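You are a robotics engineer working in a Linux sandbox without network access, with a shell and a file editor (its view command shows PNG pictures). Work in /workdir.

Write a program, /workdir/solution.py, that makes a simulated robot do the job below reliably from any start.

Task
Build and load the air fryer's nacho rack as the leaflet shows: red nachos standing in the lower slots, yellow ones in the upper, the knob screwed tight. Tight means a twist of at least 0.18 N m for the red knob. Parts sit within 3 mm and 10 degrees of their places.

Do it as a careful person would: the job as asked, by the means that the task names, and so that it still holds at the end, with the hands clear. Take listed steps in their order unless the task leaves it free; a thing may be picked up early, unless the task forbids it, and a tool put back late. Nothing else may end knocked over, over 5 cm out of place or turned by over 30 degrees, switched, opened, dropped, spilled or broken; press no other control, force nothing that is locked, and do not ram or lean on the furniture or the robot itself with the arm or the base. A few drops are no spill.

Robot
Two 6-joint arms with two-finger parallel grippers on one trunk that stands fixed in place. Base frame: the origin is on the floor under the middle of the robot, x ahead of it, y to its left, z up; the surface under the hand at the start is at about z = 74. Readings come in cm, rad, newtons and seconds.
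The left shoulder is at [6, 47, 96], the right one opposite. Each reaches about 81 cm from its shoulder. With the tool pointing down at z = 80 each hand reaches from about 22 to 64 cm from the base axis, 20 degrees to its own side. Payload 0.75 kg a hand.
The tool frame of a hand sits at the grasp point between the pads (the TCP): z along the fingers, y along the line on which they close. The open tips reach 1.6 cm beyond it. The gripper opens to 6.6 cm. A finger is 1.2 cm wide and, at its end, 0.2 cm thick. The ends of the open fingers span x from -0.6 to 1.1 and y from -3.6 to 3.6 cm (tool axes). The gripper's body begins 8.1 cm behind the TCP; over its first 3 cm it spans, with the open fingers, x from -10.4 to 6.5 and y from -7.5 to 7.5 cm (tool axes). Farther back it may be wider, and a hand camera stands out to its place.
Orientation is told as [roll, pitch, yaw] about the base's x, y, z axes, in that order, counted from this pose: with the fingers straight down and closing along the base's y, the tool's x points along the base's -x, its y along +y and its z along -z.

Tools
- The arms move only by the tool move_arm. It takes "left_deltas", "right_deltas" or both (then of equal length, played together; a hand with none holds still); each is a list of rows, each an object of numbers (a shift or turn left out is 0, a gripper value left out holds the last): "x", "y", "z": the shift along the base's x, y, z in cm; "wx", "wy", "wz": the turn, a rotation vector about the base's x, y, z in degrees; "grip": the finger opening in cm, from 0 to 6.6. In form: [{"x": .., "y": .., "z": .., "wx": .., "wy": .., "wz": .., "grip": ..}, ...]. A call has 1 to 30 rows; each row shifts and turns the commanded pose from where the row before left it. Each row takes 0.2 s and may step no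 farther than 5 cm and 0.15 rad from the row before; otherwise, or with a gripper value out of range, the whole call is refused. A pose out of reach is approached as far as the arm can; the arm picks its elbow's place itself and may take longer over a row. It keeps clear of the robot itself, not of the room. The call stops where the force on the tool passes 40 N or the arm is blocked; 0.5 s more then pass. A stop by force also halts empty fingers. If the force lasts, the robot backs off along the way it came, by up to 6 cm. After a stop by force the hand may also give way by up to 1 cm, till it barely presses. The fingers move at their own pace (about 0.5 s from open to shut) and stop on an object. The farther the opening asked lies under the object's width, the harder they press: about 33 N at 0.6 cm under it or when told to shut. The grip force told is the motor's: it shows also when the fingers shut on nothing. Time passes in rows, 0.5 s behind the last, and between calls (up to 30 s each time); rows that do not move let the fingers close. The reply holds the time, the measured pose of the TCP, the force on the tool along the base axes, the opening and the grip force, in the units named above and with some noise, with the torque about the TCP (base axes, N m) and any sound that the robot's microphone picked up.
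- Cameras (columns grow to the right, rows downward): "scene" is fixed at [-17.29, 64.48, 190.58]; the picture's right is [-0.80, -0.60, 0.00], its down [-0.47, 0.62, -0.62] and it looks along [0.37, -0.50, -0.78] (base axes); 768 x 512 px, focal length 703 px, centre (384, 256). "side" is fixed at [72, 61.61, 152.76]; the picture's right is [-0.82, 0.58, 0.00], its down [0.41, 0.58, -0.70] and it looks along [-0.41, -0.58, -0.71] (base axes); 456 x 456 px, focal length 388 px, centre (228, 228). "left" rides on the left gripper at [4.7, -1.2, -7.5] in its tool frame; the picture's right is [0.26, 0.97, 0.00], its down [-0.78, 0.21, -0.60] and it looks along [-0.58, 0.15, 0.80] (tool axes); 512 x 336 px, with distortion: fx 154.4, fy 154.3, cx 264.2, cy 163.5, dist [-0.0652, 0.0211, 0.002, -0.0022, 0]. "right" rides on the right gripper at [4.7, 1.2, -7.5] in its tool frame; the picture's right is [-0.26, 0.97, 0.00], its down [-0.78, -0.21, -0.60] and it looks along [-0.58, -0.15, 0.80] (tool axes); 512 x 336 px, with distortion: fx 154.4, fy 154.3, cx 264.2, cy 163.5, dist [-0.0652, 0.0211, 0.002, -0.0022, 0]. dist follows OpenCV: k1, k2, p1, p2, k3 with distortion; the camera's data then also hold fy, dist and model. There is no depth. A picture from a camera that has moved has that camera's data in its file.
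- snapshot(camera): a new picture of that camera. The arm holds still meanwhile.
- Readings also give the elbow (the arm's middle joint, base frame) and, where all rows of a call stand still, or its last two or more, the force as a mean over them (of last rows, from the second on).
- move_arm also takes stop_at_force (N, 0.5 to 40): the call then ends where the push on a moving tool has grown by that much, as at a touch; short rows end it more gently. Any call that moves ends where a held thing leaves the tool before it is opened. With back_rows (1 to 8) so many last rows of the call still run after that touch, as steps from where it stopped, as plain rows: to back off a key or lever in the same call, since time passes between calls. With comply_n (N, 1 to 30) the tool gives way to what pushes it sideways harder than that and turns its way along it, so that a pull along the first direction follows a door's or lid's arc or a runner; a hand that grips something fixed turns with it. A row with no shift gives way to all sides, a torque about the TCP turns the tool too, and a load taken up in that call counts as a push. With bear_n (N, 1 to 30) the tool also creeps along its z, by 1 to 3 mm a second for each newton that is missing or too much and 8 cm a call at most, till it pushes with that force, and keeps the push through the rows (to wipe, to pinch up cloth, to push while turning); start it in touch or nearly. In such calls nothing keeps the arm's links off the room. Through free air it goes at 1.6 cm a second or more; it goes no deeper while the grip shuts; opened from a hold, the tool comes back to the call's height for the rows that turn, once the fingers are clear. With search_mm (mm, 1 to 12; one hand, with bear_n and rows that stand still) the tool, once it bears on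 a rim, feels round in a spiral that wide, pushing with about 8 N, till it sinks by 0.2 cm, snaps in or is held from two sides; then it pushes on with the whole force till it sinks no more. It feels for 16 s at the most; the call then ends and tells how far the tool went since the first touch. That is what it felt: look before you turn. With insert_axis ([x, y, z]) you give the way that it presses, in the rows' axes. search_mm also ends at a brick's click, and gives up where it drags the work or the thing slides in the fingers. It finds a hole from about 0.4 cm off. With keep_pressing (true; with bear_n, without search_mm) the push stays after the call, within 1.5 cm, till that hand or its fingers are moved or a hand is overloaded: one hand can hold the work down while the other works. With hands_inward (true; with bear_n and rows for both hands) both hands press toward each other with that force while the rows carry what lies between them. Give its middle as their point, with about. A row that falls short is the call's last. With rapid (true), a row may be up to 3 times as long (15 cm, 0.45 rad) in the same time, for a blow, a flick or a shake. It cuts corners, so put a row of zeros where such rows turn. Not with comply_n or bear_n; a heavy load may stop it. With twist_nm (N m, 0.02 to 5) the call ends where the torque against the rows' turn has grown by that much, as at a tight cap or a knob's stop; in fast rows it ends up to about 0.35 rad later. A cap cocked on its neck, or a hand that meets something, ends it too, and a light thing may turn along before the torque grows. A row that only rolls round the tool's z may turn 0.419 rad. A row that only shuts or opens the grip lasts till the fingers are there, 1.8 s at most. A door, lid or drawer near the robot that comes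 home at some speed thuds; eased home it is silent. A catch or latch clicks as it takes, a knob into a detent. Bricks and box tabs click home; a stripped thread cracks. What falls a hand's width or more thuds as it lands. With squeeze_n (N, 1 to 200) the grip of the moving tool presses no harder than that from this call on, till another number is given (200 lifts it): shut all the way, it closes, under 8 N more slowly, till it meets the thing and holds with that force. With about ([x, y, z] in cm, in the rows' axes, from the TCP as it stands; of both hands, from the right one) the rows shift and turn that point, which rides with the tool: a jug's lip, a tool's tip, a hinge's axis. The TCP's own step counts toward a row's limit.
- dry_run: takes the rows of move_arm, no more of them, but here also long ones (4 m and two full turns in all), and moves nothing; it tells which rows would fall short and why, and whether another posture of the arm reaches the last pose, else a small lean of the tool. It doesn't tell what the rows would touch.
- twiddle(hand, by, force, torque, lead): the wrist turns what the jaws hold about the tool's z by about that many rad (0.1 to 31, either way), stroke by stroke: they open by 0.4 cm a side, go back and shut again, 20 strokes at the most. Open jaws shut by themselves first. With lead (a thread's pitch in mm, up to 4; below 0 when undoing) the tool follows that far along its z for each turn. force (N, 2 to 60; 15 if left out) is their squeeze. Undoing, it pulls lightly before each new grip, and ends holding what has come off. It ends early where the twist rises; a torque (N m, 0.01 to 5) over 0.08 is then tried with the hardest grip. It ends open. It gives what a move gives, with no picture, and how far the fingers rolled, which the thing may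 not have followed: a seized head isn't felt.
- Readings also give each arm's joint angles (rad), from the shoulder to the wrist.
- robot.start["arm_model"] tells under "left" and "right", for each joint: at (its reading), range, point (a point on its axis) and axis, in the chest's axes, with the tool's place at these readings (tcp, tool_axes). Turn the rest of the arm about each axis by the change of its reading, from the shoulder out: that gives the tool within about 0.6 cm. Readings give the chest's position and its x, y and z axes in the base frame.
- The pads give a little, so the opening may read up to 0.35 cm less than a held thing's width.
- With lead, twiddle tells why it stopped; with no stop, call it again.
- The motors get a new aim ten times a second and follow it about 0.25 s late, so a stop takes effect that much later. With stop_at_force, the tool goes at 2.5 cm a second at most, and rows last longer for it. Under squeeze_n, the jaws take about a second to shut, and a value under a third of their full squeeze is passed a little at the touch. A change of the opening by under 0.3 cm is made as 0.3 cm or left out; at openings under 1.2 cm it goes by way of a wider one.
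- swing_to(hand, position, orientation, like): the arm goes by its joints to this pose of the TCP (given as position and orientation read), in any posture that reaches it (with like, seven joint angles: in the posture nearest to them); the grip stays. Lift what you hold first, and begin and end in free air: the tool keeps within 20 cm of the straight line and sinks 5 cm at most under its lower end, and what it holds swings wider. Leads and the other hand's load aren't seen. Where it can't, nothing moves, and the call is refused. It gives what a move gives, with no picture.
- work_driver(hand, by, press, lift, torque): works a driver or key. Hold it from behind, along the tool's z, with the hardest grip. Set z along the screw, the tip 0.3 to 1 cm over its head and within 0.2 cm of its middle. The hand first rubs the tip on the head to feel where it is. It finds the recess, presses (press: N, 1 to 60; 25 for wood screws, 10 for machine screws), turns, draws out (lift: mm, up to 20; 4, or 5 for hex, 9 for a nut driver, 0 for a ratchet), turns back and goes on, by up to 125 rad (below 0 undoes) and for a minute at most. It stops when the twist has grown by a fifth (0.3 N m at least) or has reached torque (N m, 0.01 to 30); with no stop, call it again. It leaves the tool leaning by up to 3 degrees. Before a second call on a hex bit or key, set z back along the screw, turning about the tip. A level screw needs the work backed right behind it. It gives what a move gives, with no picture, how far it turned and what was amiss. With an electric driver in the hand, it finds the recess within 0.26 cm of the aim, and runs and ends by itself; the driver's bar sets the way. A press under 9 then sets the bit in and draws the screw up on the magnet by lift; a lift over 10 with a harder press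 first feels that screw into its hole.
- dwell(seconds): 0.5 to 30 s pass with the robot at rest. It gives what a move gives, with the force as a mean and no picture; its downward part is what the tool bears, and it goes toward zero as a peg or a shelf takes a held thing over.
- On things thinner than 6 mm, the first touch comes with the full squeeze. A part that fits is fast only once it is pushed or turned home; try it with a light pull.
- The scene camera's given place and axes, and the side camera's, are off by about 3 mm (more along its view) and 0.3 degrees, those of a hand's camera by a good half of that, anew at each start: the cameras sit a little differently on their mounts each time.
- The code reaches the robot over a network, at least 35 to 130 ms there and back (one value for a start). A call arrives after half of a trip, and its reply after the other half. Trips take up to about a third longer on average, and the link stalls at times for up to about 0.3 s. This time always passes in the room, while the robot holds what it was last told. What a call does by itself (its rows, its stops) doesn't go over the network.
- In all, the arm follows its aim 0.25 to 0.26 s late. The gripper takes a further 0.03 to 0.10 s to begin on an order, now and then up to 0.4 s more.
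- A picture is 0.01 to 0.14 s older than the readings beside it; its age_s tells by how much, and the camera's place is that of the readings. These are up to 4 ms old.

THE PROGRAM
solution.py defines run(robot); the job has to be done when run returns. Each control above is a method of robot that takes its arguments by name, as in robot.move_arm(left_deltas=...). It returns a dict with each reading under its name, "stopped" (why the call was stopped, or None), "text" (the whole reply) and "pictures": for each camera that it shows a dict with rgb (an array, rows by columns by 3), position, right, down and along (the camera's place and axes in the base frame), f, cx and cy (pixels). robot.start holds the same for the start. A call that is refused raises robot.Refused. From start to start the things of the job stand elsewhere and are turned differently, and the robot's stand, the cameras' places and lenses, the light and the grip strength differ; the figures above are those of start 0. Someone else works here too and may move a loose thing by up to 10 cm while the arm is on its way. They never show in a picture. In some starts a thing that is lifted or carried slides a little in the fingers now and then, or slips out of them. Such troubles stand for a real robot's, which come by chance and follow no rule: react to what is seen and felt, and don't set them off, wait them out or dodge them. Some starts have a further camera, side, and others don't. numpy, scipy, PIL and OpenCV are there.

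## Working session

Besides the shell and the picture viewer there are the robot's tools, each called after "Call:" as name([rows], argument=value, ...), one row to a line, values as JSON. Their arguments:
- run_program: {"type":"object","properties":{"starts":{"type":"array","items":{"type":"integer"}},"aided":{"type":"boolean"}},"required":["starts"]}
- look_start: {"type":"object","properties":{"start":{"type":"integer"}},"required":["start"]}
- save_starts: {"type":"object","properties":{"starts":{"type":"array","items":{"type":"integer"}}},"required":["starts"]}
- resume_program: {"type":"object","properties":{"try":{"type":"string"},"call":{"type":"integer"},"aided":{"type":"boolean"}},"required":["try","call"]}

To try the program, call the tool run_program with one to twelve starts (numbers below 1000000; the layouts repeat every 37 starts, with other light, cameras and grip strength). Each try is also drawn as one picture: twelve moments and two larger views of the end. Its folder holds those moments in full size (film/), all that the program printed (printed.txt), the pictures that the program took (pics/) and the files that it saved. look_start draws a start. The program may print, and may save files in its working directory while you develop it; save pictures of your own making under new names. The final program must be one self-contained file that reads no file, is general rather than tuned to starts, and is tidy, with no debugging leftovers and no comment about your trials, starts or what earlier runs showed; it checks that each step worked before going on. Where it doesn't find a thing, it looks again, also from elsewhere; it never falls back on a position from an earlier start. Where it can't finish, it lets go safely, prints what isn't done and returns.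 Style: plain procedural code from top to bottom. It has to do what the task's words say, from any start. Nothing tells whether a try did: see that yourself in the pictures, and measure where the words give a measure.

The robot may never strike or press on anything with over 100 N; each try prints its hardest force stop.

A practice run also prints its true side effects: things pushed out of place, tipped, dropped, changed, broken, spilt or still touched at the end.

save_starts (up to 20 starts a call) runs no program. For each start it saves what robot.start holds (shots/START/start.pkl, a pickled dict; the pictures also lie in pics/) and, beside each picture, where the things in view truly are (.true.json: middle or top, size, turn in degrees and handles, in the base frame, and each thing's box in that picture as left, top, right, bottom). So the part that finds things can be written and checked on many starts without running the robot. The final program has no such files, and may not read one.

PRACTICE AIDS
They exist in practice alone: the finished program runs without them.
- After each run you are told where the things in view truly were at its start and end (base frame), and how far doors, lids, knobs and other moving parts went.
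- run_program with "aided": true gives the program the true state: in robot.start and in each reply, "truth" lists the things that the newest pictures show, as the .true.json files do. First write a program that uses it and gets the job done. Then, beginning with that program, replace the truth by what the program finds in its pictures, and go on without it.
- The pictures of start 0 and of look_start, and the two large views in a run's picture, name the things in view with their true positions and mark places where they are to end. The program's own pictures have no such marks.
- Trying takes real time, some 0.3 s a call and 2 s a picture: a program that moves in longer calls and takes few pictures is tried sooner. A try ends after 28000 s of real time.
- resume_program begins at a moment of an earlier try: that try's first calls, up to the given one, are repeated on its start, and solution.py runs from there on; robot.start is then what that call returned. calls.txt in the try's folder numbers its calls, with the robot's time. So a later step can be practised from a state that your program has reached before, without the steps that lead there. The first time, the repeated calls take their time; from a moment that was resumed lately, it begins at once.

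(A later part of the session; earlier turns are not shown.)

View /workdir/tmp/a.png

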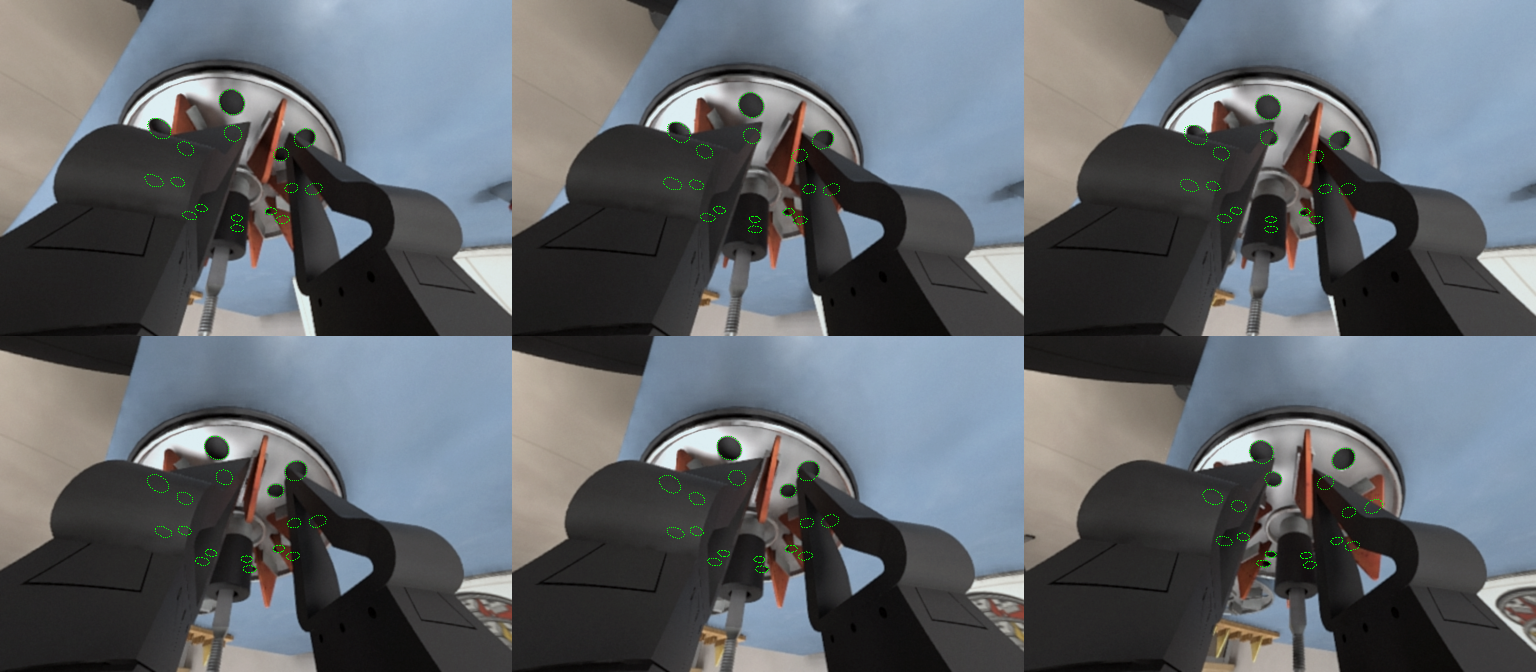

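```bash
cd /workdir; wc -l src/*.py; cat src/a_arm.py src/b_see.py
```

```text
  302 src/a_arm.py
  256 src/b_see.py
   37 src/c_cal.py
  319 src/d_find.py
   67 src/dev.py
  229 src/e_hand.py
  226 src/f_stack.py
  325 src/g_nacho.py
   54 src/h_run.py
 1815 total
from types import SimpleNamespace

import cv2
import numpy as np
from scipy.ndimage import gaussian_filter, map_coordinates
from scipy.optimize import least_squares
from scipy.spatial.transform import Rotation

# Lengths are in cm, angles in rad, poses are 4 x 4 matrices in the base frame.
DEG = np.pi / 180
UPPER_ARM, FOREARM, HAND = 30.585, 30.0, 19.98
REACH = 58.0
WIDE = 6.6
GENTLE, FIRM = 3, 200
DOWN = np.diag([-1.0, 1.0, -1.0, 1.0])

job = SimpleNamespace()


class Unfinished(Exception):
    """The job cannot go on."""


class Dropped(Unfinished):
    """A held thing has left the fingers."""


def need(condition, message):
    if not condition:
        raise Unfinished(message)


# ---------------------------------------------------------------- geometry

def shift(x=0.0, y=0.0, z=0.0):
    pose = np.eye(4)
    pose[:3, 3] = x, y, z
    return pose


def turn(x=0.0, y=0.0, z=0.0):
    pose = np.eye(4)
    pose[:3, :3] = cv2.Rodrigues(np.array([x, y, z], float))[0]
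    return pose


def placed(x, y, z, yaw=0.0):
    return shift(x, y, z) @ turn(z=yaw)


def nudge(six):
    return shift(*six[:3]) @ turn(*six[3:])


def turn_of(pose):
    return Rotation.from_matrix(pose[:3, :3]).as_rotvec()


def gap(a, b):
    """Shift and turn from pose a to pose b, along the base's axes."""
    return np.r_[b[:3, 3] - a[:3, 3], turn_of(b @ inv(a))]


def inv(pose):
    return np.linalg.inv(pose)


def apply(pose, points):
    return np.asarray(points, float) @ pose[:3, :3].T + pose[:3, 3]


def yaw_of(pose):
    return np.arctan2(-pose[0, 1], pose[1, 1])


def wrap(angle, period=2 * np.pi):
    return (angle + period / 2) % period - period / 2


def apart(a, b):
    return np.hypot(a[0] - b[0], a[1] - b[1])


def bearing(a, b):
    return np.arctan2(b[1] - a[1], b[0] - a[0])


def heading(angle):
    return np.array([np.cos(angle), np.sin(angle), 0.0])


def tool_at(point, yaw, lean=0.0):
    """Fingers down at the point, the camera looking along yaw, the tips leaning that way."""
    return placed(*point, yaw) @ turn(y=-lean) @ DOWN


# ---------------------------------------------------------------- the arms

def forward(arm, q):
    return (shift(*arm.shoulder) @ turn(z=q[0]) @ turn(y=q[1]) @ shift(z=UPPER_ARM) @ turn(y=q[2])
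            @ shift(z=FOREARM) @ turn(z=q[3]) @ turn(y=q[4]) @ turn(z=q[5]) @ shift(z=HAND))


def wrist(arm, pose):
    return pose[:3, 3] - HAND * pose[:3, 2] - arm.shoulder


def inverse(arm, pose):
    w = wrist(arm, pose)
    waist = np.arctan2(w[1], w[0])
    elbow = np.arccos(np.clip((w @ w - UPPER_ARM ** 2 - FOREARM ** 2) / (2 * UPPER_ARM * FOREARM), -1, 0.96))
    lift = np.arctan2(np.hypot(w[0], w[1]), w[2]) - np.arctan2(FOREARM * np.sin(elbow),
                                                              UPPER_ARM + FOREARM * np.cos(elbow))
    m = (turn(z=waist) @ turn(y=lift + elbow)).T[:3, :3] @ pose[:3, :3]
    return np.array([waist, lift, elbow, np.arctan2(m[1, 2], m[0, 2]), np.arccos(m[2, 2]),
                     np.arctan2(m[2, 1], -m[2, 0])])


def reaches(arm, pose, reach=REACH):
    return np.linalg.norm(wrist(arm, pose)) <= reach


def read_pose(arm, reply):
    pose = shift(*reply[arm.side + "_position"])
    pose[:3, :3] = Rotation.from_euler("xyz", reply[arm.side + "_orientation"]).as_matrix()
    return pose @ DOWN


def take(reply):
    for arm in job.arms:
        arm.q = inverse(arm, read_pose(arm, reply))
        arm.opening = reply[arm.side + "_opening"]
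        arm.force = np.array(reply[arm.side + "_contact_force"], float)
        arm.twist = -np.dot(reply[arm.side + "_wrist_torque"], where(arm)[:3, 2])
    return reply


def where(arm):
    """The true pose of the tool: the readings, corrected by the calibration."""
    return forward(arm, arm.q + arm.offsets)


def aim(arm, q, play):
    """The command that holds the joints at q; each joint trails it by its band of friction."""
    stretch = UPPER_ARM * np.sin(q[1]) + FOREARM * np.sin(q[1] + q[2])
    band = np.array([2.3, 4.5 + 0.31 * stretch, 6.0, 3.2, 3.6, 2.2])
    sag = np.array([0, -0.31 * stretch, 0, 0, 0, 0])
    return forward(arm, q + (play * band + sag) / 1000)


def send(arm, steps, **options):
    """Shift and turn the commanded pose, one step in each row. Returns why the arm stopped, if it did."""
    for first in range(0, len(steps), 30):
        rows = []
        for step in steps[first:first + 30]:
            rows.append(dict(zip(("x", "y", "z", "wx", "wy", "wz"), np.r_[step[:3], step[3:] / DEG].tolist())))
            arm.command = turn(*step[3:]) @ arm.command
        reply = take(job.robot.move_arm(**{arm.side + "_deltas": rows}, **options))
        if reply["stopped"]:
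            print('STOPPED', DEV.n, reply['stopped'][:150], arm.q[2]) #DEV
            arm.play, arm.command = np.zeros(6), turn(*turn_of(read_pose(arm, reply)))
        if arm.holding and (arm.opening < 0.4 * arm.holding or "left the tool" in (reply["stopped"] or "")):
            print('DROPPED', DEV.n, arm.holding, where(arm)[:3, 3]) #DEV
            arm.holding = 0.0
            raise Dropped("a part slipped out of the fingers")
        if reply["stopped"]:
            return reply["stopped"]
    return None


def drive(arm, poses, rest=0, **options):
    """Lead the tool through true poses, one for each row. Returns why it stopped, if it did."""
    q, play, rows = arm.q, arm.play, []
    for pose in poses:
        goal = inverse(arm, pose) - arm.offsets
        after = np.clip(play + (goal - q) / 0.0008, -1, 1)
        if goal[4] < 0.25 or abs(goal[3]) > 1.9 or abs(goal[5]) > 3.0 or goal[2] < 0.33: print('POSTURE', DEV.n, goal / DEG) #DEV
        step = gap(aim(arm, q, play), aim(arm, goal, after))
        parts = int(max(np.linalg.norm(step[:3]) / 4.9, np.linalg.norm(step[3:]) / 0.145)) + 1
        rows += [step / parts] * parts
        q, play = goal, after
    rows += [np.zeros(6)] * rest
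    before = arm.q, arm.play #DEV
    arm.play = play
    stopped = send(arm, rows, **options)
    if not stopped: DEV.drives.append((DEV.n, arm.side, *before, q, play, arm.q, len(poses), rest)) #DEV
    return stopped


def roll(arm, angle, count, rest=0, **options):
    """Turn the hand about its own axis in so many rows, with all other joints at rest."""
    return send(arm, [np.r_[0, 0, 0, arm.command[:3, 2] * angle / count]] * count + [np.zeros(6)] * rest, **options)


def swing(arm, distance):
    """Move the hand to the left from the waist alone. Returns how far it has gone."""
    before = where(arm)[:3, 3]
    drive(arm, [forward(arm, arm.q + arm.offsets + np.eye(6)[0] * distance / apart(arm.shoulder, before))], rest=1)
    return apart(before, where(arm)[:3, 3])


def bear(arm, level):
    """Press down from the shoulder alone. At level 1 the arm is about to sink; each level more adds some 4 N."""
    before, arm.play = arm.play, np.r_[arm.play[0], level, arm.play[2:]]
    send(arm, [gap(aim(arm, arm.q, before), aim(arm, arm.q, arm.play))])


def line(arm, start, end, speed):
    """Poses along a straight line, easing in and out; the wrist neither flips nor rolls through its stop."""
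    ends = []
    for pose in (start, end):
        facing = bearing(arm.shoulder, pose[:3, 3])
        yaw = facing + wrap(yaw_of(pose) - facing)
        ends.append(np.r_[pose[:3, 3], yaw, turn_of(turn(z=-yaw) @ pose @ DOWN)])
    change = ends[1] - ends[0]
    length = max(np.linalg.norm(change[:3]), 22 * np.linalg.norm(change[3:]))
    count = int(length / (0.2 * speed) * 1.3) + 1
    t = np.arange(1, count + 1) / count
    poses = []
    for v in ends[0] + np.outer(t - 0.1 * np.sin(2 * np.pi * t), change):
        for share in np.linspace(1, 0, 21):
            pose = placed(*v[:4]) @ turn(*share * v[4:]) @ DOWN
            q = inverse(arm, pose)
            if q[4] > 0.28 and abs(q[3]) < 1.95:
                break
        poses.append(pose)
    return poses


def glide(arm, *stops, speed=16.0, **options):
    poses = [where(arm)]
    for stop in stops:
        poses += line(arm, poses[-1], stop, speed)
    return drive(arm, poses[1:], **options)


def without_reversing(arm, pose):
    """The pose nearest to the given one that needs no raising of the shoulder, whose friction would spoil the aim."""
    goal, shoulder = inverse(arm, pose), arm.q[1] + arm.offsets[1]
    if goal[1] >= shoulder:
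        return pose
    others = least_squares(lambda x: gap(pose, forward(arm, np.insert(x, 1, shoulder))) * (1, 1, 1, 6, 6, 6),
                           np.delete(goal, 1)).x
    return forward(arm, np.insert(others, 1, shoulder))


def lower(arm, pose, step=0.4, force=np.inf):
    """Go straight down to the pose in short, corrected steps. Returns how far above it something held the tool.

    The tool counts as held once its steps fall short by 0.6 cm in all, or at once if it also feels that force.
    """
    held, left, spare = 0.0, where(arm)[2, 3] - pose[2, 3], 2
    for _ in range(50):
        aside = apart(where(arm)[:3, 3], pose[:3, 3])
        spare -= left < 0.08
        if held > 0.6 or (held > 0 and arm.force[2] > force) or (left < 0.08 and (aside < 0.1 or spare < 0)):
            break
        ask = min(step if aside < 0.08 + 0.1 * left else 0.2, left)
        if drive(arm, [without_reversing(arm, shift(z=left - max(ask, 0)) @ pose)]):
            break
        gone = left - (where(arm)[2, 3] - pose[2, 3])
        left -= gone
        held = held + ask - gone if gone < 0.4 * ask else 0.0
        if VERBOSE: print('  lower', DEV.n, round(ask, 2), err(arm, pose), arm.force, arm.opening) #DEV
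    return where(arm)[2, 3] - pose[2, 3]


def wiggle(arm, radius, twist):
    """Stir the fingers' ends round from the wrist, turning them to and fro, so that a held part finds its way in."""
    start, t = where(arm), np.arange(1, 25) / 24
    size = np.sin(np.pi * t) * radius / HAND
    return drive(arm, [shift(*start[:3, 3]) @ turn(z=twist * np.sin(2 * np.pi * u)) @ shift(*-start[:3, 3]) @ start
                       @ shift(z=-HAND) @ turn(a * np.cos(8 * np.pi * u), a * np.sin(8 * np.pi * u)) @ shift(z=HAND)
                       for u, a in zip(t, size)])


def open_to(arm, opening):
    arm.holding = 0.0
    if abs(arm.opening - opening) > 0.15:
        take(job.robot.move_arm(**{arm.side + "_deltas": [{"grip": float(opening)}]}))


def squeeze(arm, force):
    take(job.robot.move_arm(**{arm.side + "_deltas": [{"grip": 0.0}]}, squeeze_n=force))


def shut_on(arm, width, force=FIRM):
    """Shut the fingers. Returns whether they hold a thing of about that width."""
    squeeze(arm, force)
    arm.holding = arm.opening if max(width - 0.45, 0.05) < arm.opening < width + 0.3 else 0.0
    return arm.holding > 0


def new_arm(side, start):
    shoulder = np.add(start["chest position"], start["arm_model"][side]["point"][1])
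    arm = SimpleNamespace(side=side, shoulder=shoulder, offsets=np.zeros(6), play=np.zeros(6), holding=0.0,
                          command=DOWN, tint=table_tint(start["pictures"][side]))
    arm.mount = inv(read_pose(arm, start)) @ camera_pose(start["pictures"][side])
    arm.lens = arm.mount
    return arm


# ---------------------------------------------------------------- pictures

UNSEEN, BLUE, WOOD, RED, DARK, GREY = range(6)
CELL = 0.4
TABLE_COLOUR = np.array([128.0, 147.0, 168.0])
FINGER = np.array([(x, y, z) for x, z, thick in ((0.75, 1.7, 0.4), (-0.7, 1.7, 0.4), (1.1, -0.5, 1.2), (1.7, -3.0, 3.4),
                                                  (2.2, -6.0, 3.6), (-2.2, -6.5, 3.6)) for y in (-0.03, thick)])


def camera_pose(picture):
    pose = shift(*picture["position"])
    pose[:3, :3] = Rotation.from_matrix(np.array([picture[k] for k in ("right", "down", "along")]).T).as_matrix()
    return pose


def project(view, points):
    local = apply(inv(view.pose), points)
    depth = np.maximum(local[..., 2], 0.05)
    x, y = np.clip(local[..., 0] / depth, -3, 3), np.clip(local[..., 1] / depth, -3, 3)
    k1, k2, p1, p2, k3 = view.dist
    r = x * x + y * y
    g = 1 + r * (k1 + r * (k2 + r * k3))
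    x, y = x * g + 2 * p1 * x * y + p2 * (r + 2 * x * x), y * g + p1 * (r + 2 * y * y) + 2 * p2 * x * y
    return np.stack([x, y], -1) * view.focal + view.centre


def outline(view, body, spacing=2.5):
    """Points round the silhouette of a convex body, and the silhouette's direction at each."""
    local = apply(inv(view.pose), body)
    flat = local[:, :2] / np.maximum(local[:, 2:], 0.05)
    corners = body[cv2.convexHull(flat.astype(np.float32), returnPoints=False).ravel()]
    sides = np.roll(corners, -1, 0) - corners
    pixels = project(view, corners)
    run = np.r_[0, np.cumsum(np.linalg.norm(np.roll(pixels, -1, 0) - pixels, axis=1) + 1e-9)]
    count = int(np.clip(run[-1] / spacing, 20, 240))
    at = np.interp((np.arange(count) + 0.5) / count * run[-1], run, np.arange(len(run)))
    k = at.astype(int)
    return corners[k] + sides[k] * (at - k)[:, None], sides[k] / np.linalg.norm(sides[k], axis=1)[:, None]


def cover(view, body):
    """The pixels that a convex body hides."""
    mask = np.zeros(view.rgb.shape[:2], np.uint8)
    cv2.fillPoly(mask, [np.rint(project(view, outline(view, body)[0])).astype(np.int32)], 1)
    return mask > 0


def grow(mask, cells):
    size = 2 * cells + 1
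    return cv2.dilate(mask.astype(np.uint8), cv2.getStructuringElement(cv2.MORPH_ELLIPSE, (size, size))) > 0


def table_tint(picture):
    """The gains that give the table, the bluest large thing in the picture, its usual colour."""
    rgb = cv2.GaussianBlur(np.asarray(picture["rgb"], np.float32), (0, 0), 2).reshape(-1, 3)
    rgb = rgb[rgb[:, 1] > 85]
    blueness = np.log(rgb[:, 2] + 1) - np.log(rgb[:, 0] + 1)
    return TABLE_COLOUR / np.median(rgb[blueness > np.percentile(blueness, 96) - 0.1], 0)


def make_view(arm, picture):
    """A picture of a hand's camera, with balanced colours and the camera's true pose."""
    rgb = np.asarray(picture["rgb"])
    view = SimpleNamespace(rgb=(rgb * arm.tint).astype(np.float32), dist=picture.get("dist", np.zeros(5)),
                           focal=np.array([picture["f"], picture.get("fy", picture["f"])]),
                           centre=np.array([picture["cx"], picture["cy"]]) - 0.5,
                           q=inverse(arm, camera_pose(picture) @ inv(arm.mount)))
    view.tool = forward(arm, view.q + arm.offsets)
    view.pose = view.tool @ arm.lens
    fingers = [cover(view, apply(view.tool, (FINGER + (0, arm.opening / 2, 0)) * (1, side, 1))) for side in (-1, 1)]
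    view.clear = ~grow(fingers[0] | fingers[1], 2)
    return view


def look(arm):
    return make_view(arm, job.robot.snapshot(camera=arm.side)["pictures"][arm.side])


def labels(view):
    """The kind of colour of each pixel."""
    r, g, b = np.moveaxis(cv2.GaussianBlur(view.rgb, (0, 0), 0.7), 2, 0)
    warm = r - b > 12 + 0.2 * r
    return np.select([~view.clear, warm & (r > 1.75 * g), warm, g < 80, b - r > 8 + 0.09 * g, g < 95],
                     [UNSEEN, RED, WOOD, DARK, BLUE, DARK], GREY).astype(np.uint8)


def sample(view, image, points):
    """The image's values at points of the room; NaN where the camera does not see them."""
    pixels = project(view, points).astype(np.float32)
    values = cv2.remap(np.where(view.clear, image, np.nan).astype(np.float32), pixels[..., 0], pixels[..., 1],
                       cv2.INTER_LINEAR, borderValue=np.nan)
    return np.where(apply(inv(view.pose), points)[..., 2] > 0.5, values, np.nan)


def grid(middle, half, cell, z):
    steps = np.arange(-round(half / cell), round(half / cell) + 1) * cell
    return np.stack(np.broadcast_arrays(middle[0] + steps[:, None], middle[1] + steps, z), -1)


def find_edges(view, image, bodies, width):
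    """Where the image rises most steeply on the way out of each body, near its silhouette."""
    points, along = map(np.concatenate, zip(*[outline(view, body) for body in bodies]))
    pixels = project(view, points)
    normals = (project(view, points + 0.01 * along) - pixels)[:, ::-1] * (1, -1)
    normals /= np.linalg.norm(normals, axis=1)[:, None] + 1e-12
    steps = np.arange(-width - 1.5, width + 1.51, 0.25)
    probes = pixels[:, None] + normals[:, None] * steps[:, None]
    profile = map_coordinates(image, [probes[..., 1], probes[..., 0]], order=1, cval=np.nan)
    seen = np.isfinite(profile).all(1)
    rise = np.nan_to_num(profile[:, 8:] - profile[:, :-8])
    steps = steps[4:-4]
    k = 2 + (rise * np.exp(-0.3 * (steps / width) ** 2))[:, 2:-2].argmax(1)
    before, peak, after = (rise[np.arange(len(k)), k + d] for d in (-2, 0, 2))
    found = seen & (peak > 7) & (peak >= np.maximum(before, after))
    offset = steps[k] + 0.25 * (before - after) / np.minimum(before - 2 * peak + after, -1e-6)
    return points[found], (pixels + normals * offset[:, None])[found], normals[found], seen.sum()


def fit(views, paint, bodies, pose, spread, widths=(6, 3, 2, 1.5)):
    """Fit a thing's pose to its edges in the views.

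    paint(view) gives an image that is lower inside the bodies than outside, NaN where it must not
    be used. spread says how far the pose may be off, along and about the thing's own axes.
    Returns the pose, the share of the visible outline that lies on edges, and how many points do.
    """
    images = [np.where(view.clear, gaussian_filter(paint(view), 0.6), np.nan) for view in views]
    spread, change = np.array(spread, float), np.zeros(6)
    for width in widths:
        now = pose @ nudge(change * spread)
        edges = [find_edges(view, image, [apply(now, body) for body in bodies], width)
                 for view, image in zip(views, images)]

        def misses(x):
            moved = pose @ nudge(x * spread) @ inv(now)
            return np.concatenate([((project(view, apply(moved, points)) - pixels) * normals).sum(1)
                                   for view, (points, pixels, normals, _) in zip(views, edges)])

        for _ in range(5):
            miss = misses(change)
            slope = np.array([misses(change + 1e-4 * e) - miss for e in np.eye(6)]).T / 1e-4
            weight = 1 / (1 + (miss / (0.25 * width)) ** 2) / (0.5 * width) ** 2
            change -= np.linalg.solve(slope.T * weight @ slope + np.eye(6), slope.T @ (weight * miss) + change)
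    good = int((abs(misses(change)) < 0.7).sum())
    return pose @ nudge(change * spread), good / max(sum(edge[3] for edge in edges), 1), good


def ring(radius, z, count=40, x=0.0, y=0.0):
    angles = np.arange(count) * 2 * np.pi / count
    return np.c_[x + radius * np.cos(angles), y + radius * np.sin(angles), np.full(count, z)]


def top_view(views, middle, half, z):
    """Colour kinds on a level plane, each cell taken from the camera most nearly above it."""
    points = grid(middle, half, CELL, z)
    kinds, nearest = np.zeros(points.shape[:2], np.uint8), np.full(points.shape[:2], np.inf)
    for view in views:
        pixels = project(view, points).astype(np.float32)
        seen = cv2.remap(labels(view), pixels[..., 0], pixels[..., 1], cv2.INTER_NEAREST)
        distance = apart(points.T, view.pose[:3, 3]).T
        better = (seen != UNSEEN) & (distance < nearest) & (apply(inv(view.pose), points)[..., 2] > 0.5)
        kinds[better], nearest[better] = seen[better], distance[better]
    return points, kinds


def stand_out(kinds, wanted, outside):
    """For each cell, how well a shape there has the wanted colours and bare table round it.

    outside holds the distance from the shape's rim for the cells round its middle, below 0 within it.
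    """
    means = []
    for part, mask in ((outside < 0, np.isin(kinds, wanted)), ((outside > 0.3) & (outside < 2), kinds > BLUE)):
        kernel = (part / part.sum()).astype(np.float32)
        share, total = (cv2.filter2D(m.astype(np.float32), -1, kernel, borderType=cv2.BORDER_CONSTANT)
                        for m in (kinds != UNSEEN, mask))
        means.append(np.where(share > 0.35, total / np.maximum(share, 0.35), np.nan))
    return np.nan_to_num(means[0] - 0.7 * means[1])


def find_discs(views, colours, radius, z, near, within):
    """The places near a point where a disc of those colours stands out from the table, best first."""
    points, kinds = top_view(views, near, within + radius + 2, z)
    score = stand_out(kinds, colours, np.hypot(*grid((0, 0), radius + 2, CELL, 0).T[:2]) - radius)
    score *= apart(points.T, near).T <= within
    found = []
    while score.max() > 0.33 and len(found) < 30:
        found.append(points[np.unravel_index(score.argmax(), score.shape)])
        score *= apart(points.T, found[-1]).T > radius + 2
    return found


# ---------------------------------------------------------------- the racks

PLATE = 0.27
HOLE_PLACES = [(r * np.cos(a), r * np.sin(a), size) for r, size in ((6.8, 0.733), (4.8, 0.575))
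               for a in (22.5 + 45 * np.arange(8)) * DEG]
HOLES = [ring(size, PLATE, 16, x, y) for x, y, size in HOLE_PLACES]


def rack_paint(view):
    return view.rgb[..., 0]


def match_holes(view, pose, within, degrees=22.5):
    """The shift and turn in its plane that best lay a rack's holes on dark spots."""
    cell = 0.15
    points = grid((0, 0), within + 7.5, cell, PLATE)
    image = sample(view, np.log(rack_paint(view) + 20), apply(pose, points))
    seen = np.isfinite(image)

    def blur(size):
        return gaussian_filter(np.nan_to_num(image), size / cell) / (gaussian_filter(seen * 1.0, size / cell) + 1e-6)

    spots = gaussian_filter(np.clip(blur(0.75) - blur(0.3), -0.1, 0.1) * seen, 0.2 / cell)
    middle, span = len(points) // 2, int(within / cell)
    best = (-np.inf, pose)
    for yaw in np.arange(-degrees, degrees, 1.5) * DEG:
        cells = middle + np.rint(apply(turn(z=yaw), HOLE_PLACES)[:, :2] / cell).astype(int)
        score = sum(spots[i - span:i + span + 1, j - span:j + span + 1] for i, j in cells)
        i, j = np.unravel_index(score.argmax(), score.shape)
        if score[i, j] > best[0]:
            best = score[i, j], pose @ placed((i - span) * cell, (j - span) * cell, 0, yaw)
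    return best[1]


def see_rack_freely(view, near):
    """A rack on the table as a camera of unknown tilt sees it, or None."""
    for middle in find_discs([view], [GREY], 8.4, job.table + 0.5, near, 13)[:2]:
        guess = match_holes(view, shift(middle[0], middle[1], job.table), 1.2)
        for yaw in (0, 22.5 * DEG):
            pose, share, count = fit([view], rack_paint, HOLES, guess @ turn(z=yaw), (1, 1, 1, 0.08, 0.08, 0.05),
                                     (4, 3, 2, 1.5))
            if share > 0.55 and count > 50:
                return pose
    return None


def solve_calibration(arm, sights):
    """Fit the joints' offsets and the camera's seat so that all views show the rack in one place."""
    last = forward(arm, sights[-1][0] + arm.offsets) @ arm.lens @ sights[-1][1]
    doubt = np.r_[0.012, 0.015, 0.015, 0.06, 0.06, 0.06, [0.15] * 3, [0.004] * 3, 5, 5, 0.1, 1]

    def rack(x):
        return placed(last[0, 3] + x[12], last[1, 3] + x[13], job.table + x[14], yaw_of(last) + x[15])

    def errors(x):
        rows = np.array([gap(rack(x), forward(arm, q + x[:6]) @ arm.mount @ nudge(x[6:12]) @ seen)
                         for q, seen in sights])
        rows[:, 5] = wrap(rows[:, 5], 45 * DEG)
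        return rows / (0.04, 0.04, 0.05, 0.004, 0.004, 0.002)

    x = doubt * least_squares(lambda u: np.r_[errors(u * doubt).ravel(), u], np.r_[arm.offsets, [0] * 10] / doubt,
                              loss="soft_l1", f_scale=2).x
    arm.offsets, arm.lens = x[:6], arm.mount @ nudge(x[6:12])
    return rack(x), abs(errors(x)).max()
```

```bash
cd /workdir; cat src/g_nacho.py src/h_run.py
```

```text
# ---------------------------------------------------------------- the nachos

NACHO_PINCH, NACHO_WIDTH, NACHO_OPENING, NACHO_PLAY = 2.7, 0.3, 2.4, 0.19
HOVER, BRITTLE, RACK_PLAY = 3.5, 9.0, 7.66 * DEG


def slot_pose(holder, k):
    pose = holder.pose @ holder.slots[k]
    return placed(*pose[:3, 3], yaw_of(pose))


def slot_grip(arm, holder, k, lean, pinch=NACHO_PINCH):
    """The better of the two ways to hold a nacho in a slot: its cost and the tool's pose in the slot's frame."""
    best = np.inf, None
    for flip in (0, np.pi):
        grip = pinch_at((0, 0, pinch), flip, lean)
        grasp = slot_pose(holder, k) @ grip
        if comfortable(arm, grasp, 57.6) and comfortable(arm, shift(z=HOVER) @ grasp):
            cost = awkwardness(arm, grasp, NACHO_OPENING, [job.pan, arm.stand]) + holder.trouble[k]
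            if cost < best[0]:
                best = cost, grip
    return best


def plan_nacho(arm, sources, targets):
    """The cheapest move from one of some slots to one of others, each given as holder and number, or None."""
    best = 60.0, None
    for lean in np.arange(0, 35, 2) * DEG:
        if lean / DEG > best[0] or not sources or not targets:
            break
        ends = [min(((*slot_grip(arm, *slot, lean), slot) for slot in slots), key=lambda end: end[0])
                for slots in (sources, targets)]
        cost = ends[0][0] + ends[1][0] + lean / DEG
        if cost < best[0]:
            best = cost, SimpleNamespace(arm=arm, lean=lean, source=ends[0][2], target=ends[1][2], cost=cost,
                                         grips=(ends[0][1], ends[1][1]))
    return best[1]


def see_nacho(views, colour, pose, others=(), spread=(0.4, 0.08, 0.03, 0.04, 0.02, 0.02)):
    """The pose of a nacho that stands near the given one, or None. Edges in front of the others are not used."""
    def paint(view):
        image = PAINTS[colour](view)
        for other in others:
            image[cover(view, apply(other, NACHO))] = np.nan
        return image

    seen, share, count = fit(views, paint, [NACHO], pose, spread, (5, 3, 2, 1.5))
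    if VERBOSE: print('  nacho', six(inv(pose) @ seen), round(share, 2), count) #DEV
    return seen if share > 0.3 and count > 8 else None


def look_at_slot(arm, holder, k, grip):
    """Hover over a slot and look at it. grip is the tool's pose down there, in the slot's frame."""
    for just_found in (False, True):
        hover = shift(z=HOVER) @ slot_pose(holder, k) @ grip
        if not reaches(arm, hover, REACH + 0.8):
            return None
        travel(arm, hover, rest=1)
        view = look(arm)
        if see_again(holder, view) or just_found:
            return view
        locate(arm, holder)


def straddle(arm, grasp):
    """Go down on both sides of a nacho, which breaks under a finger's end. Returns whether the fingers got there."""
    return all(lower(arm, shift(z=height) @ grasp, 0.5, BRITTLE) < 0.3 for height in (HOVER - 0.7, 0))


def grip_in_slot(arm, grasp, width):
    """Grip a nacho or a slot's walls from the hover. Returns whether they are held."""
    if straddle(arm, grasp) and shut_on(arm, width):
        if VERBOSE: print('  took', arm.opening, err(arm, grasp)) #DEV
        return True
    print('MISSED', DEV.n, width, arm.opening, err(arm, grasp)) #DEV
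    let_go(arm, NACHO_OPENING - 1.2)
    return False


def take_nacho(arm, holder, k, grip):
    """Take the nacho out of a slot. Returns its pose in the hand, or None."""
    open_to(arm, NACHO_OPENING)
    view = look_at_slot(arm, holder, k, grip)
    if view is None:
        return None
    pose = slot_pose(holder, k)
    seen = see_nacho([view], holder.load[k], pose)
    along, across = (0.0, 0.0) if seen is None else (inv(pose) @ seen)[:2, 3]
    pose = pose @ shift(along if holder.along[k] is None else holder.along[k], across)
    holder.along[k] = None
    if not grip_in_slot(arm, pose @ grip, NACHO_WIDTH):
        return None
    held = inv(where(arm)) @ pose
    glide(arm, shift(z=2.5) @ where(arm), speed=8.0)
    return shift(y=-apply(held, (0, 0, NACHO_PINCH))[1]) @ held


def seat_nacho(arm, seated):
    """Lower the held nacho into a slot. Returns how far above its seat the hand has stopped."""
    if lower(arm, shift(z=1.5) @ seated, 0.5, BRITTLE) < 0.15:
        lower(arm, seated, 0.5, BRITTLE)
    if VERBOSE: print('  set', err(arm, seated)) #DEV
    return where(arm)[2, 3] - seated[2, 3] if apart(where(arm)[:3, 3], seated[:3, 3]) < 0.5 else np.inf


def set_nacho(arm, holder, k, grip, held, colour):
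    """Stand the held nacho in a slot and let go. Returns whether it went in.

    A nacho that stops too high has either landed on the slot's wall or slid down in the fingers. Only in the
    second case does it stop at the same height again.
    """
    flip, last = turn(z=np.pi * round(yaw_of(grip @ held) / np.pi)), -np.inf
    for _ in range(5):
        view = look_at_slot(arm, holder, k, flip @ inv(held))
        if view is None:
            return False
        seen = see_nacho([view], colour, view.tool @ held, (), (0.3, 0.15, 0.1, 0.002, 0.02, 0.002))
        if seen is not None:
            held = held @ shift(y=(inv(view.tool @ held) @ seen)[1, 3])
        seated = slot_pose(holder, k) @ flip @ inv(held)
        left = seat_nacho(arm, seated)
        if left < 0.9 or abs(left - last) < 0.25:
            if left > 0.45: print('SLID', DEV.n, round(left, 2)) #DEV
            let_go(arm, NACHO_OPENING - 1.2)
            return True
        print('NOT IN', DEV.n, round(left, 2)) #DEV
        last = left
        glide(arm, shift(z=2.5) @ where(arm), speed=6.0)
    return False


def move_nacho(move):
    """Carry a nacho from slot to slot; if it does not go in, put it back. Returns whether it has arrived."""
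    arm, (source, i), (target, j) = move.arm, move.source, move.target
    colour = source.load[i]
    print('nacho', DEV.n, arm.side, colour, source.name, i, '->', j, 'lean', round(move.lean / DEG), 'cost', round(move.cost, 1)) #DEV
    try:
        held = take_nacho(arm, source, i, move.grips[0])
        if held is None:
            source.trouble[i] += 6
            return False
        source.load[i] = None
        if set_nacho(arm, target, j, move.grips[1], held, colour):
            target.load[j] = colour
            return True
        target.trouble[j] += 6
        need(set_nacho(arm, source, i, move.grips[0], held, colour), "a nacho went into no slot")
        source.load[i] = colour
    except Dropped:
        source.load[i] = None
        look(arm); mark('drop%d' % DEV.n) #DEV
    return False


def inspect_tier(arm):
    """See which nachos stand in the topmost rack. Returns how far each is off its place along its slot."""
    tier, views = job.tier, []
    open_to(arm, WIDE)
    locate(arm, tier)
    for aside in (-65, 0, 65):
        middle = apply(tier.pose, (0, 0, 2.2))
        travel(arm, vantage(arm, middle, 19, bearing(arm.shoulder, middle) + aside * DEG, 30 * DEG), rest=1)
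        view = look(arm)
        if see_again(tier, view):
            view.pose = inv(tier.pose) @ view.pose
            views.append(view)
    if not views:
        return [np.inf] * 8
    tier.load = [nacho_colour(views, slot) for slot in tier.slots]
    offsets = []
    for k, (slot, colour) in enumerate(zip(tier.slots, tier.load)):
        others = [other for other, there in zip(tier.slots, tier.load) if there and other is not slot]
        seen = see_nacho(views, colour, slot, others) if colour else slot
        offsets.append(np.inf if seen is None else apart(seen[:3, 3], slot[:3, 3]))
        tier.along[k] = (inv(slot) @ seen)[0, 3] if colour and seen is not None else None
        print('  slot', colour, None if seen is None else six(inv(slot) @ seen)) #DEV
    print('inspect', DEV.n, len(views), np.array(offsets), true_radii(), [t['yaw'] for t in truth('pan') + truth('rack')]) #DEV
    return offsets


def push_to_middle(arm, way):
    """Push the rack, whose slot the fingers straddle, to the end of its play and half of that back.

    way is the sense in which it turns when the hand goes left. Returns the yaw of the middle, or None.
    """
    tier, held = job.tier, 0.0
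    for _ in range(9):
        gone = swing(arm, 0.35)
        held = held + 0.35 - gone if gone < 0.15 else 0.0
        if VERBOSE: print('  swing', round(gone, 2), arm.force) #DEV
        if held > 0.25:
            break
    tier.pose = tier.pose @ turn(z=way * RACK_PLAY)
    if not see_again(tier, look(arm)):
        return None
    middle = yaw_of(tier.pose) - way * RACK_PLAY
    for _ in range(14):
        left = way * wrap(yaw_of(tier.pose) - middle)
        print('  tier', round(left / DEG, 2), [t['yaw'] for t in truth('pan') + truth('rack')]) #DEV
        if left < 0.6 * DEG:
            break
        swing(arm, -max(3.5 * left, 0.07))
        if not see_again(tier, look(arm)):
            break
    swing(arm, 0.6)
    return middle


def centre_tier(arm):
    """Turn the topmost rack square with the pan: it has some play on the post."""
    tier = job.tier
    open_to(arm, NACHO_OPENING)
    for _ in range(4):
        (_, grip), k = min(((slot_grip(arm, tier, k, 0, 1.15), k) for k in range(8)), key=lambda slot: slot[0][0])
        if grip is None or not look_at_slot(arm, tier, k, grip):
            bring_pan(arm)
            continue
        slot = slot_pose(tier, k)
        way = np.sign(slot[:3, 0] @ (slot[:3, 3] - arm.shoulder))
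        middle = push_to_middle(arm, way) if straddle(arm, slot @ grip) else None
        glide(arm, shift(z=4) @ where(arm), speed=8.0)
        locate(arm, tier)
        print('centred', way, middle and round(wrap(yaw_of(tier.pose) - middle) / DEG, 2), [t['yaw'] for t in truth('pan') + truth('rack')]) #DEV
        if middle is not None and abs(wrap(yaw_of(tier.pose) - middle)) < 1.1 * DEG:
            return
        tier.trouble[k] += middle is None


def read_stand(arm):
    """See which nachos are in the arm's stand."""
    stand, views = arm.stand, []
    open_to(arm, WIDE)
    locate(arm, stand)
    for along in (-6, 5):
        travel(arm, vantage(arm, apply(stand.pose, (along, 0, 2)), 17, yaw_of(stand.pose) - side_of(arm) * 75 * DEG), rest=1)
        views.append(look(arm))
        see_again(stand, views[-1])
    stand.load = [nacho_colour(views, slot_pose(stand, k)) for k in range(8)]
    print('stand', arm.side, six(stand.pose), stand.load) #DEV


def slide_stand(arm, distance):
    """Slide the arm's stand along its length, by the nacho in its nearest slot or by that slot's walls."""
    stand = arm.stand
    pinch, width = (NACHO_PINCH - 0.4, NACHO_WIDTH) if stand.load[0] else (0.85, 0.8)
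    grip = min((slot_grip(arm, stand, 0, lean * DEG, pinch) for lean in (0, 10, 20)), key=lambda grip: grip[0])[1]
    need(grip is not None, "the nacho stand is out of reach")
    open_to(arm, NACHO_OPENING)
    if look_at_slot(arm, stand, 0, grip) and grip_in_slot(arm, slot_pose(stand, 0) @ grip, width):
        start = where(arm)
        try:
            glide(arm, shift(*distance * stand.pose[:3, 0]) @ start, speed=4.0, rest=1)
        except Dropped:
            pass
        stand.pose = shift(*where(arm)[:2, 3] - start[:2, 3]) @ stand.pose
        let_go(arm, width)
    locate(arm, stand)


def draw_stand(arm):
    """Draw the stand nearer, if the arm does not reach all of its nachos."""
    read_stand(arm)
    arm.stand.home = arm.stand.pose
    for _ in range(3):
        ahead, aside = apply(inv(arm.stand.pose), arm.shoulder)[:2] - arm.stand.slots[7][:2, 3]
        excess = -ahead - np.sqrt(57.0 ** 2 - max(abs(aside) - 3, 8) ** 2)
        print('excess', excess) #DEV
        if excess < 0:
            return
        slide_stand(arm, -excess - 0.6)


def return_stand(arm):
    """Push the stand back to where it was."""
    for _ in range(3):
        distance = (inv(arm.stand.pose) @ arm.stand.home)[0, 3]
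        print('stand off by', distance) #DEV
        if distance < 1.5:
            return
        slide_stand(arm, distance)


def next_move(main, colour):
    """The next move that brings a nacho of that colour into an empty slot of the topmost rack, or None.

    The other arm goes first, since it reaches only the slots on its side. Where those that it reaches well are
    too few, the main arm moves nachos on from them.
    """
    other, tier = next(arm for arm in job.arms if arm is not main), job.tier
    empty, full = ([(tier, k) for k in range(8) if bool(tier.load[k]) == filled] for filled in (False, True))
    stock = {arm.side: [(arm.stand, k) for k in range(8) if arm.stand.load[k] == colour] for arm in job.arms}
    direct, blocked = (plan_nacho(other, stock[other.side], slots) for slots in (empty, full))
    if blocked and (direct is None or direct.cost > blocked.cost + 12):
        direct = plan_nacho(main, [blocked.target], empty) or direct
    return direct or plan_nacho(main, stock[main.side], empty)


def fill_tier(main, colour):
    """Stand a nacho of that colour in each slot of the topmost rack, and set anew those that are off their places."""
    tier = job.tier
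    for rounds_left in range(8, -1, -1):
        for _ in range(24):
            move = next_move(main, colour)
            if move is None:
                break
            if not move_nacho(move):
                read_stand(move.arm)
                inspect_tier(main)
                bring_pan(main)
        offsets = inspect_tier(main)
        wrong = [k for k in range(8) if tier.load[k] and offsets[k] > (NACHO_PLAY if rounds_left > 2 else 0.26)]
        if tier.load != [colour] * 8:
            for arm in job.arms:
                read_stand(arm)
            need(next_move(main, colour), "a %s nacho is missing" % colour)
        elif not wrong:
            return
        for k in wrong * (rounds_left > 0):
            move = plan_nacho(main, [(tier, k)], [(tier, k)])
            if move is not None:
                move_nacho(move)
    raise Unfinished("the %s nachos are not all in place" % colour)


# ---------------------------------------------------------------- the job

def withdraw():
    """Let go of whatever is still held, and take both hands away."""
    for arm in job.arms:
        if arm.holding:
            arm.holding = 0.0
            lower(arm, shift(z=job.table + 1.7 - where(arm)[2, 3]) @ where(arm), 0.6, BRITTLE)
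            let_go(arm, arm.opening)
        park(arm)


def run(robot):
    to_do = ["pan", "lower rack", "riser", "red nachos", "upper rack", "knob", "yellow nachos", "stands back in place"]

    def done():
        print("done:", to_do.pop(0))
        mark(str(8 - len(to_do))) #DEV

    begin(robot)
    try:
        survey()
        main = nearer_arm(job.knob.pose)
        other = next(arm for arm in job.arms if arm is not main)
        job.main = main; mark('survey') #DEV
        bring_pan(main)
        done()
        put_on_post(main, main.rack)
        bring_pan(main)
        done()
        put_on_post(nearer_arm(job.riser.pose), job.riser)
        done()
        for arm in job.arms:
            draw_stand(arm)
        fill_tier(main, "red")
        centre_tier(main)
        done()
        if apart(other.shoulder, job.pan.pose[:3, 3]) > 64:
            bring_pan(other, 61.0)
        put_on_post(other, other.rack)
        bring_pan(main)
        centre_tier(main)
        done()
        screw_knob(main)
        done()
        fill_tier(main, "yellow")
        done()
        for arm in job.arms:
            return_stand(arm)
        done()
    except (Unfinished, robot.Refused) as trouble:
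        print("UNFINISHED", trouble, DEV.n) #DEV
        print("Not done: %s; %s." % (", ".join(to_do), trouble))
    withdraw()
```

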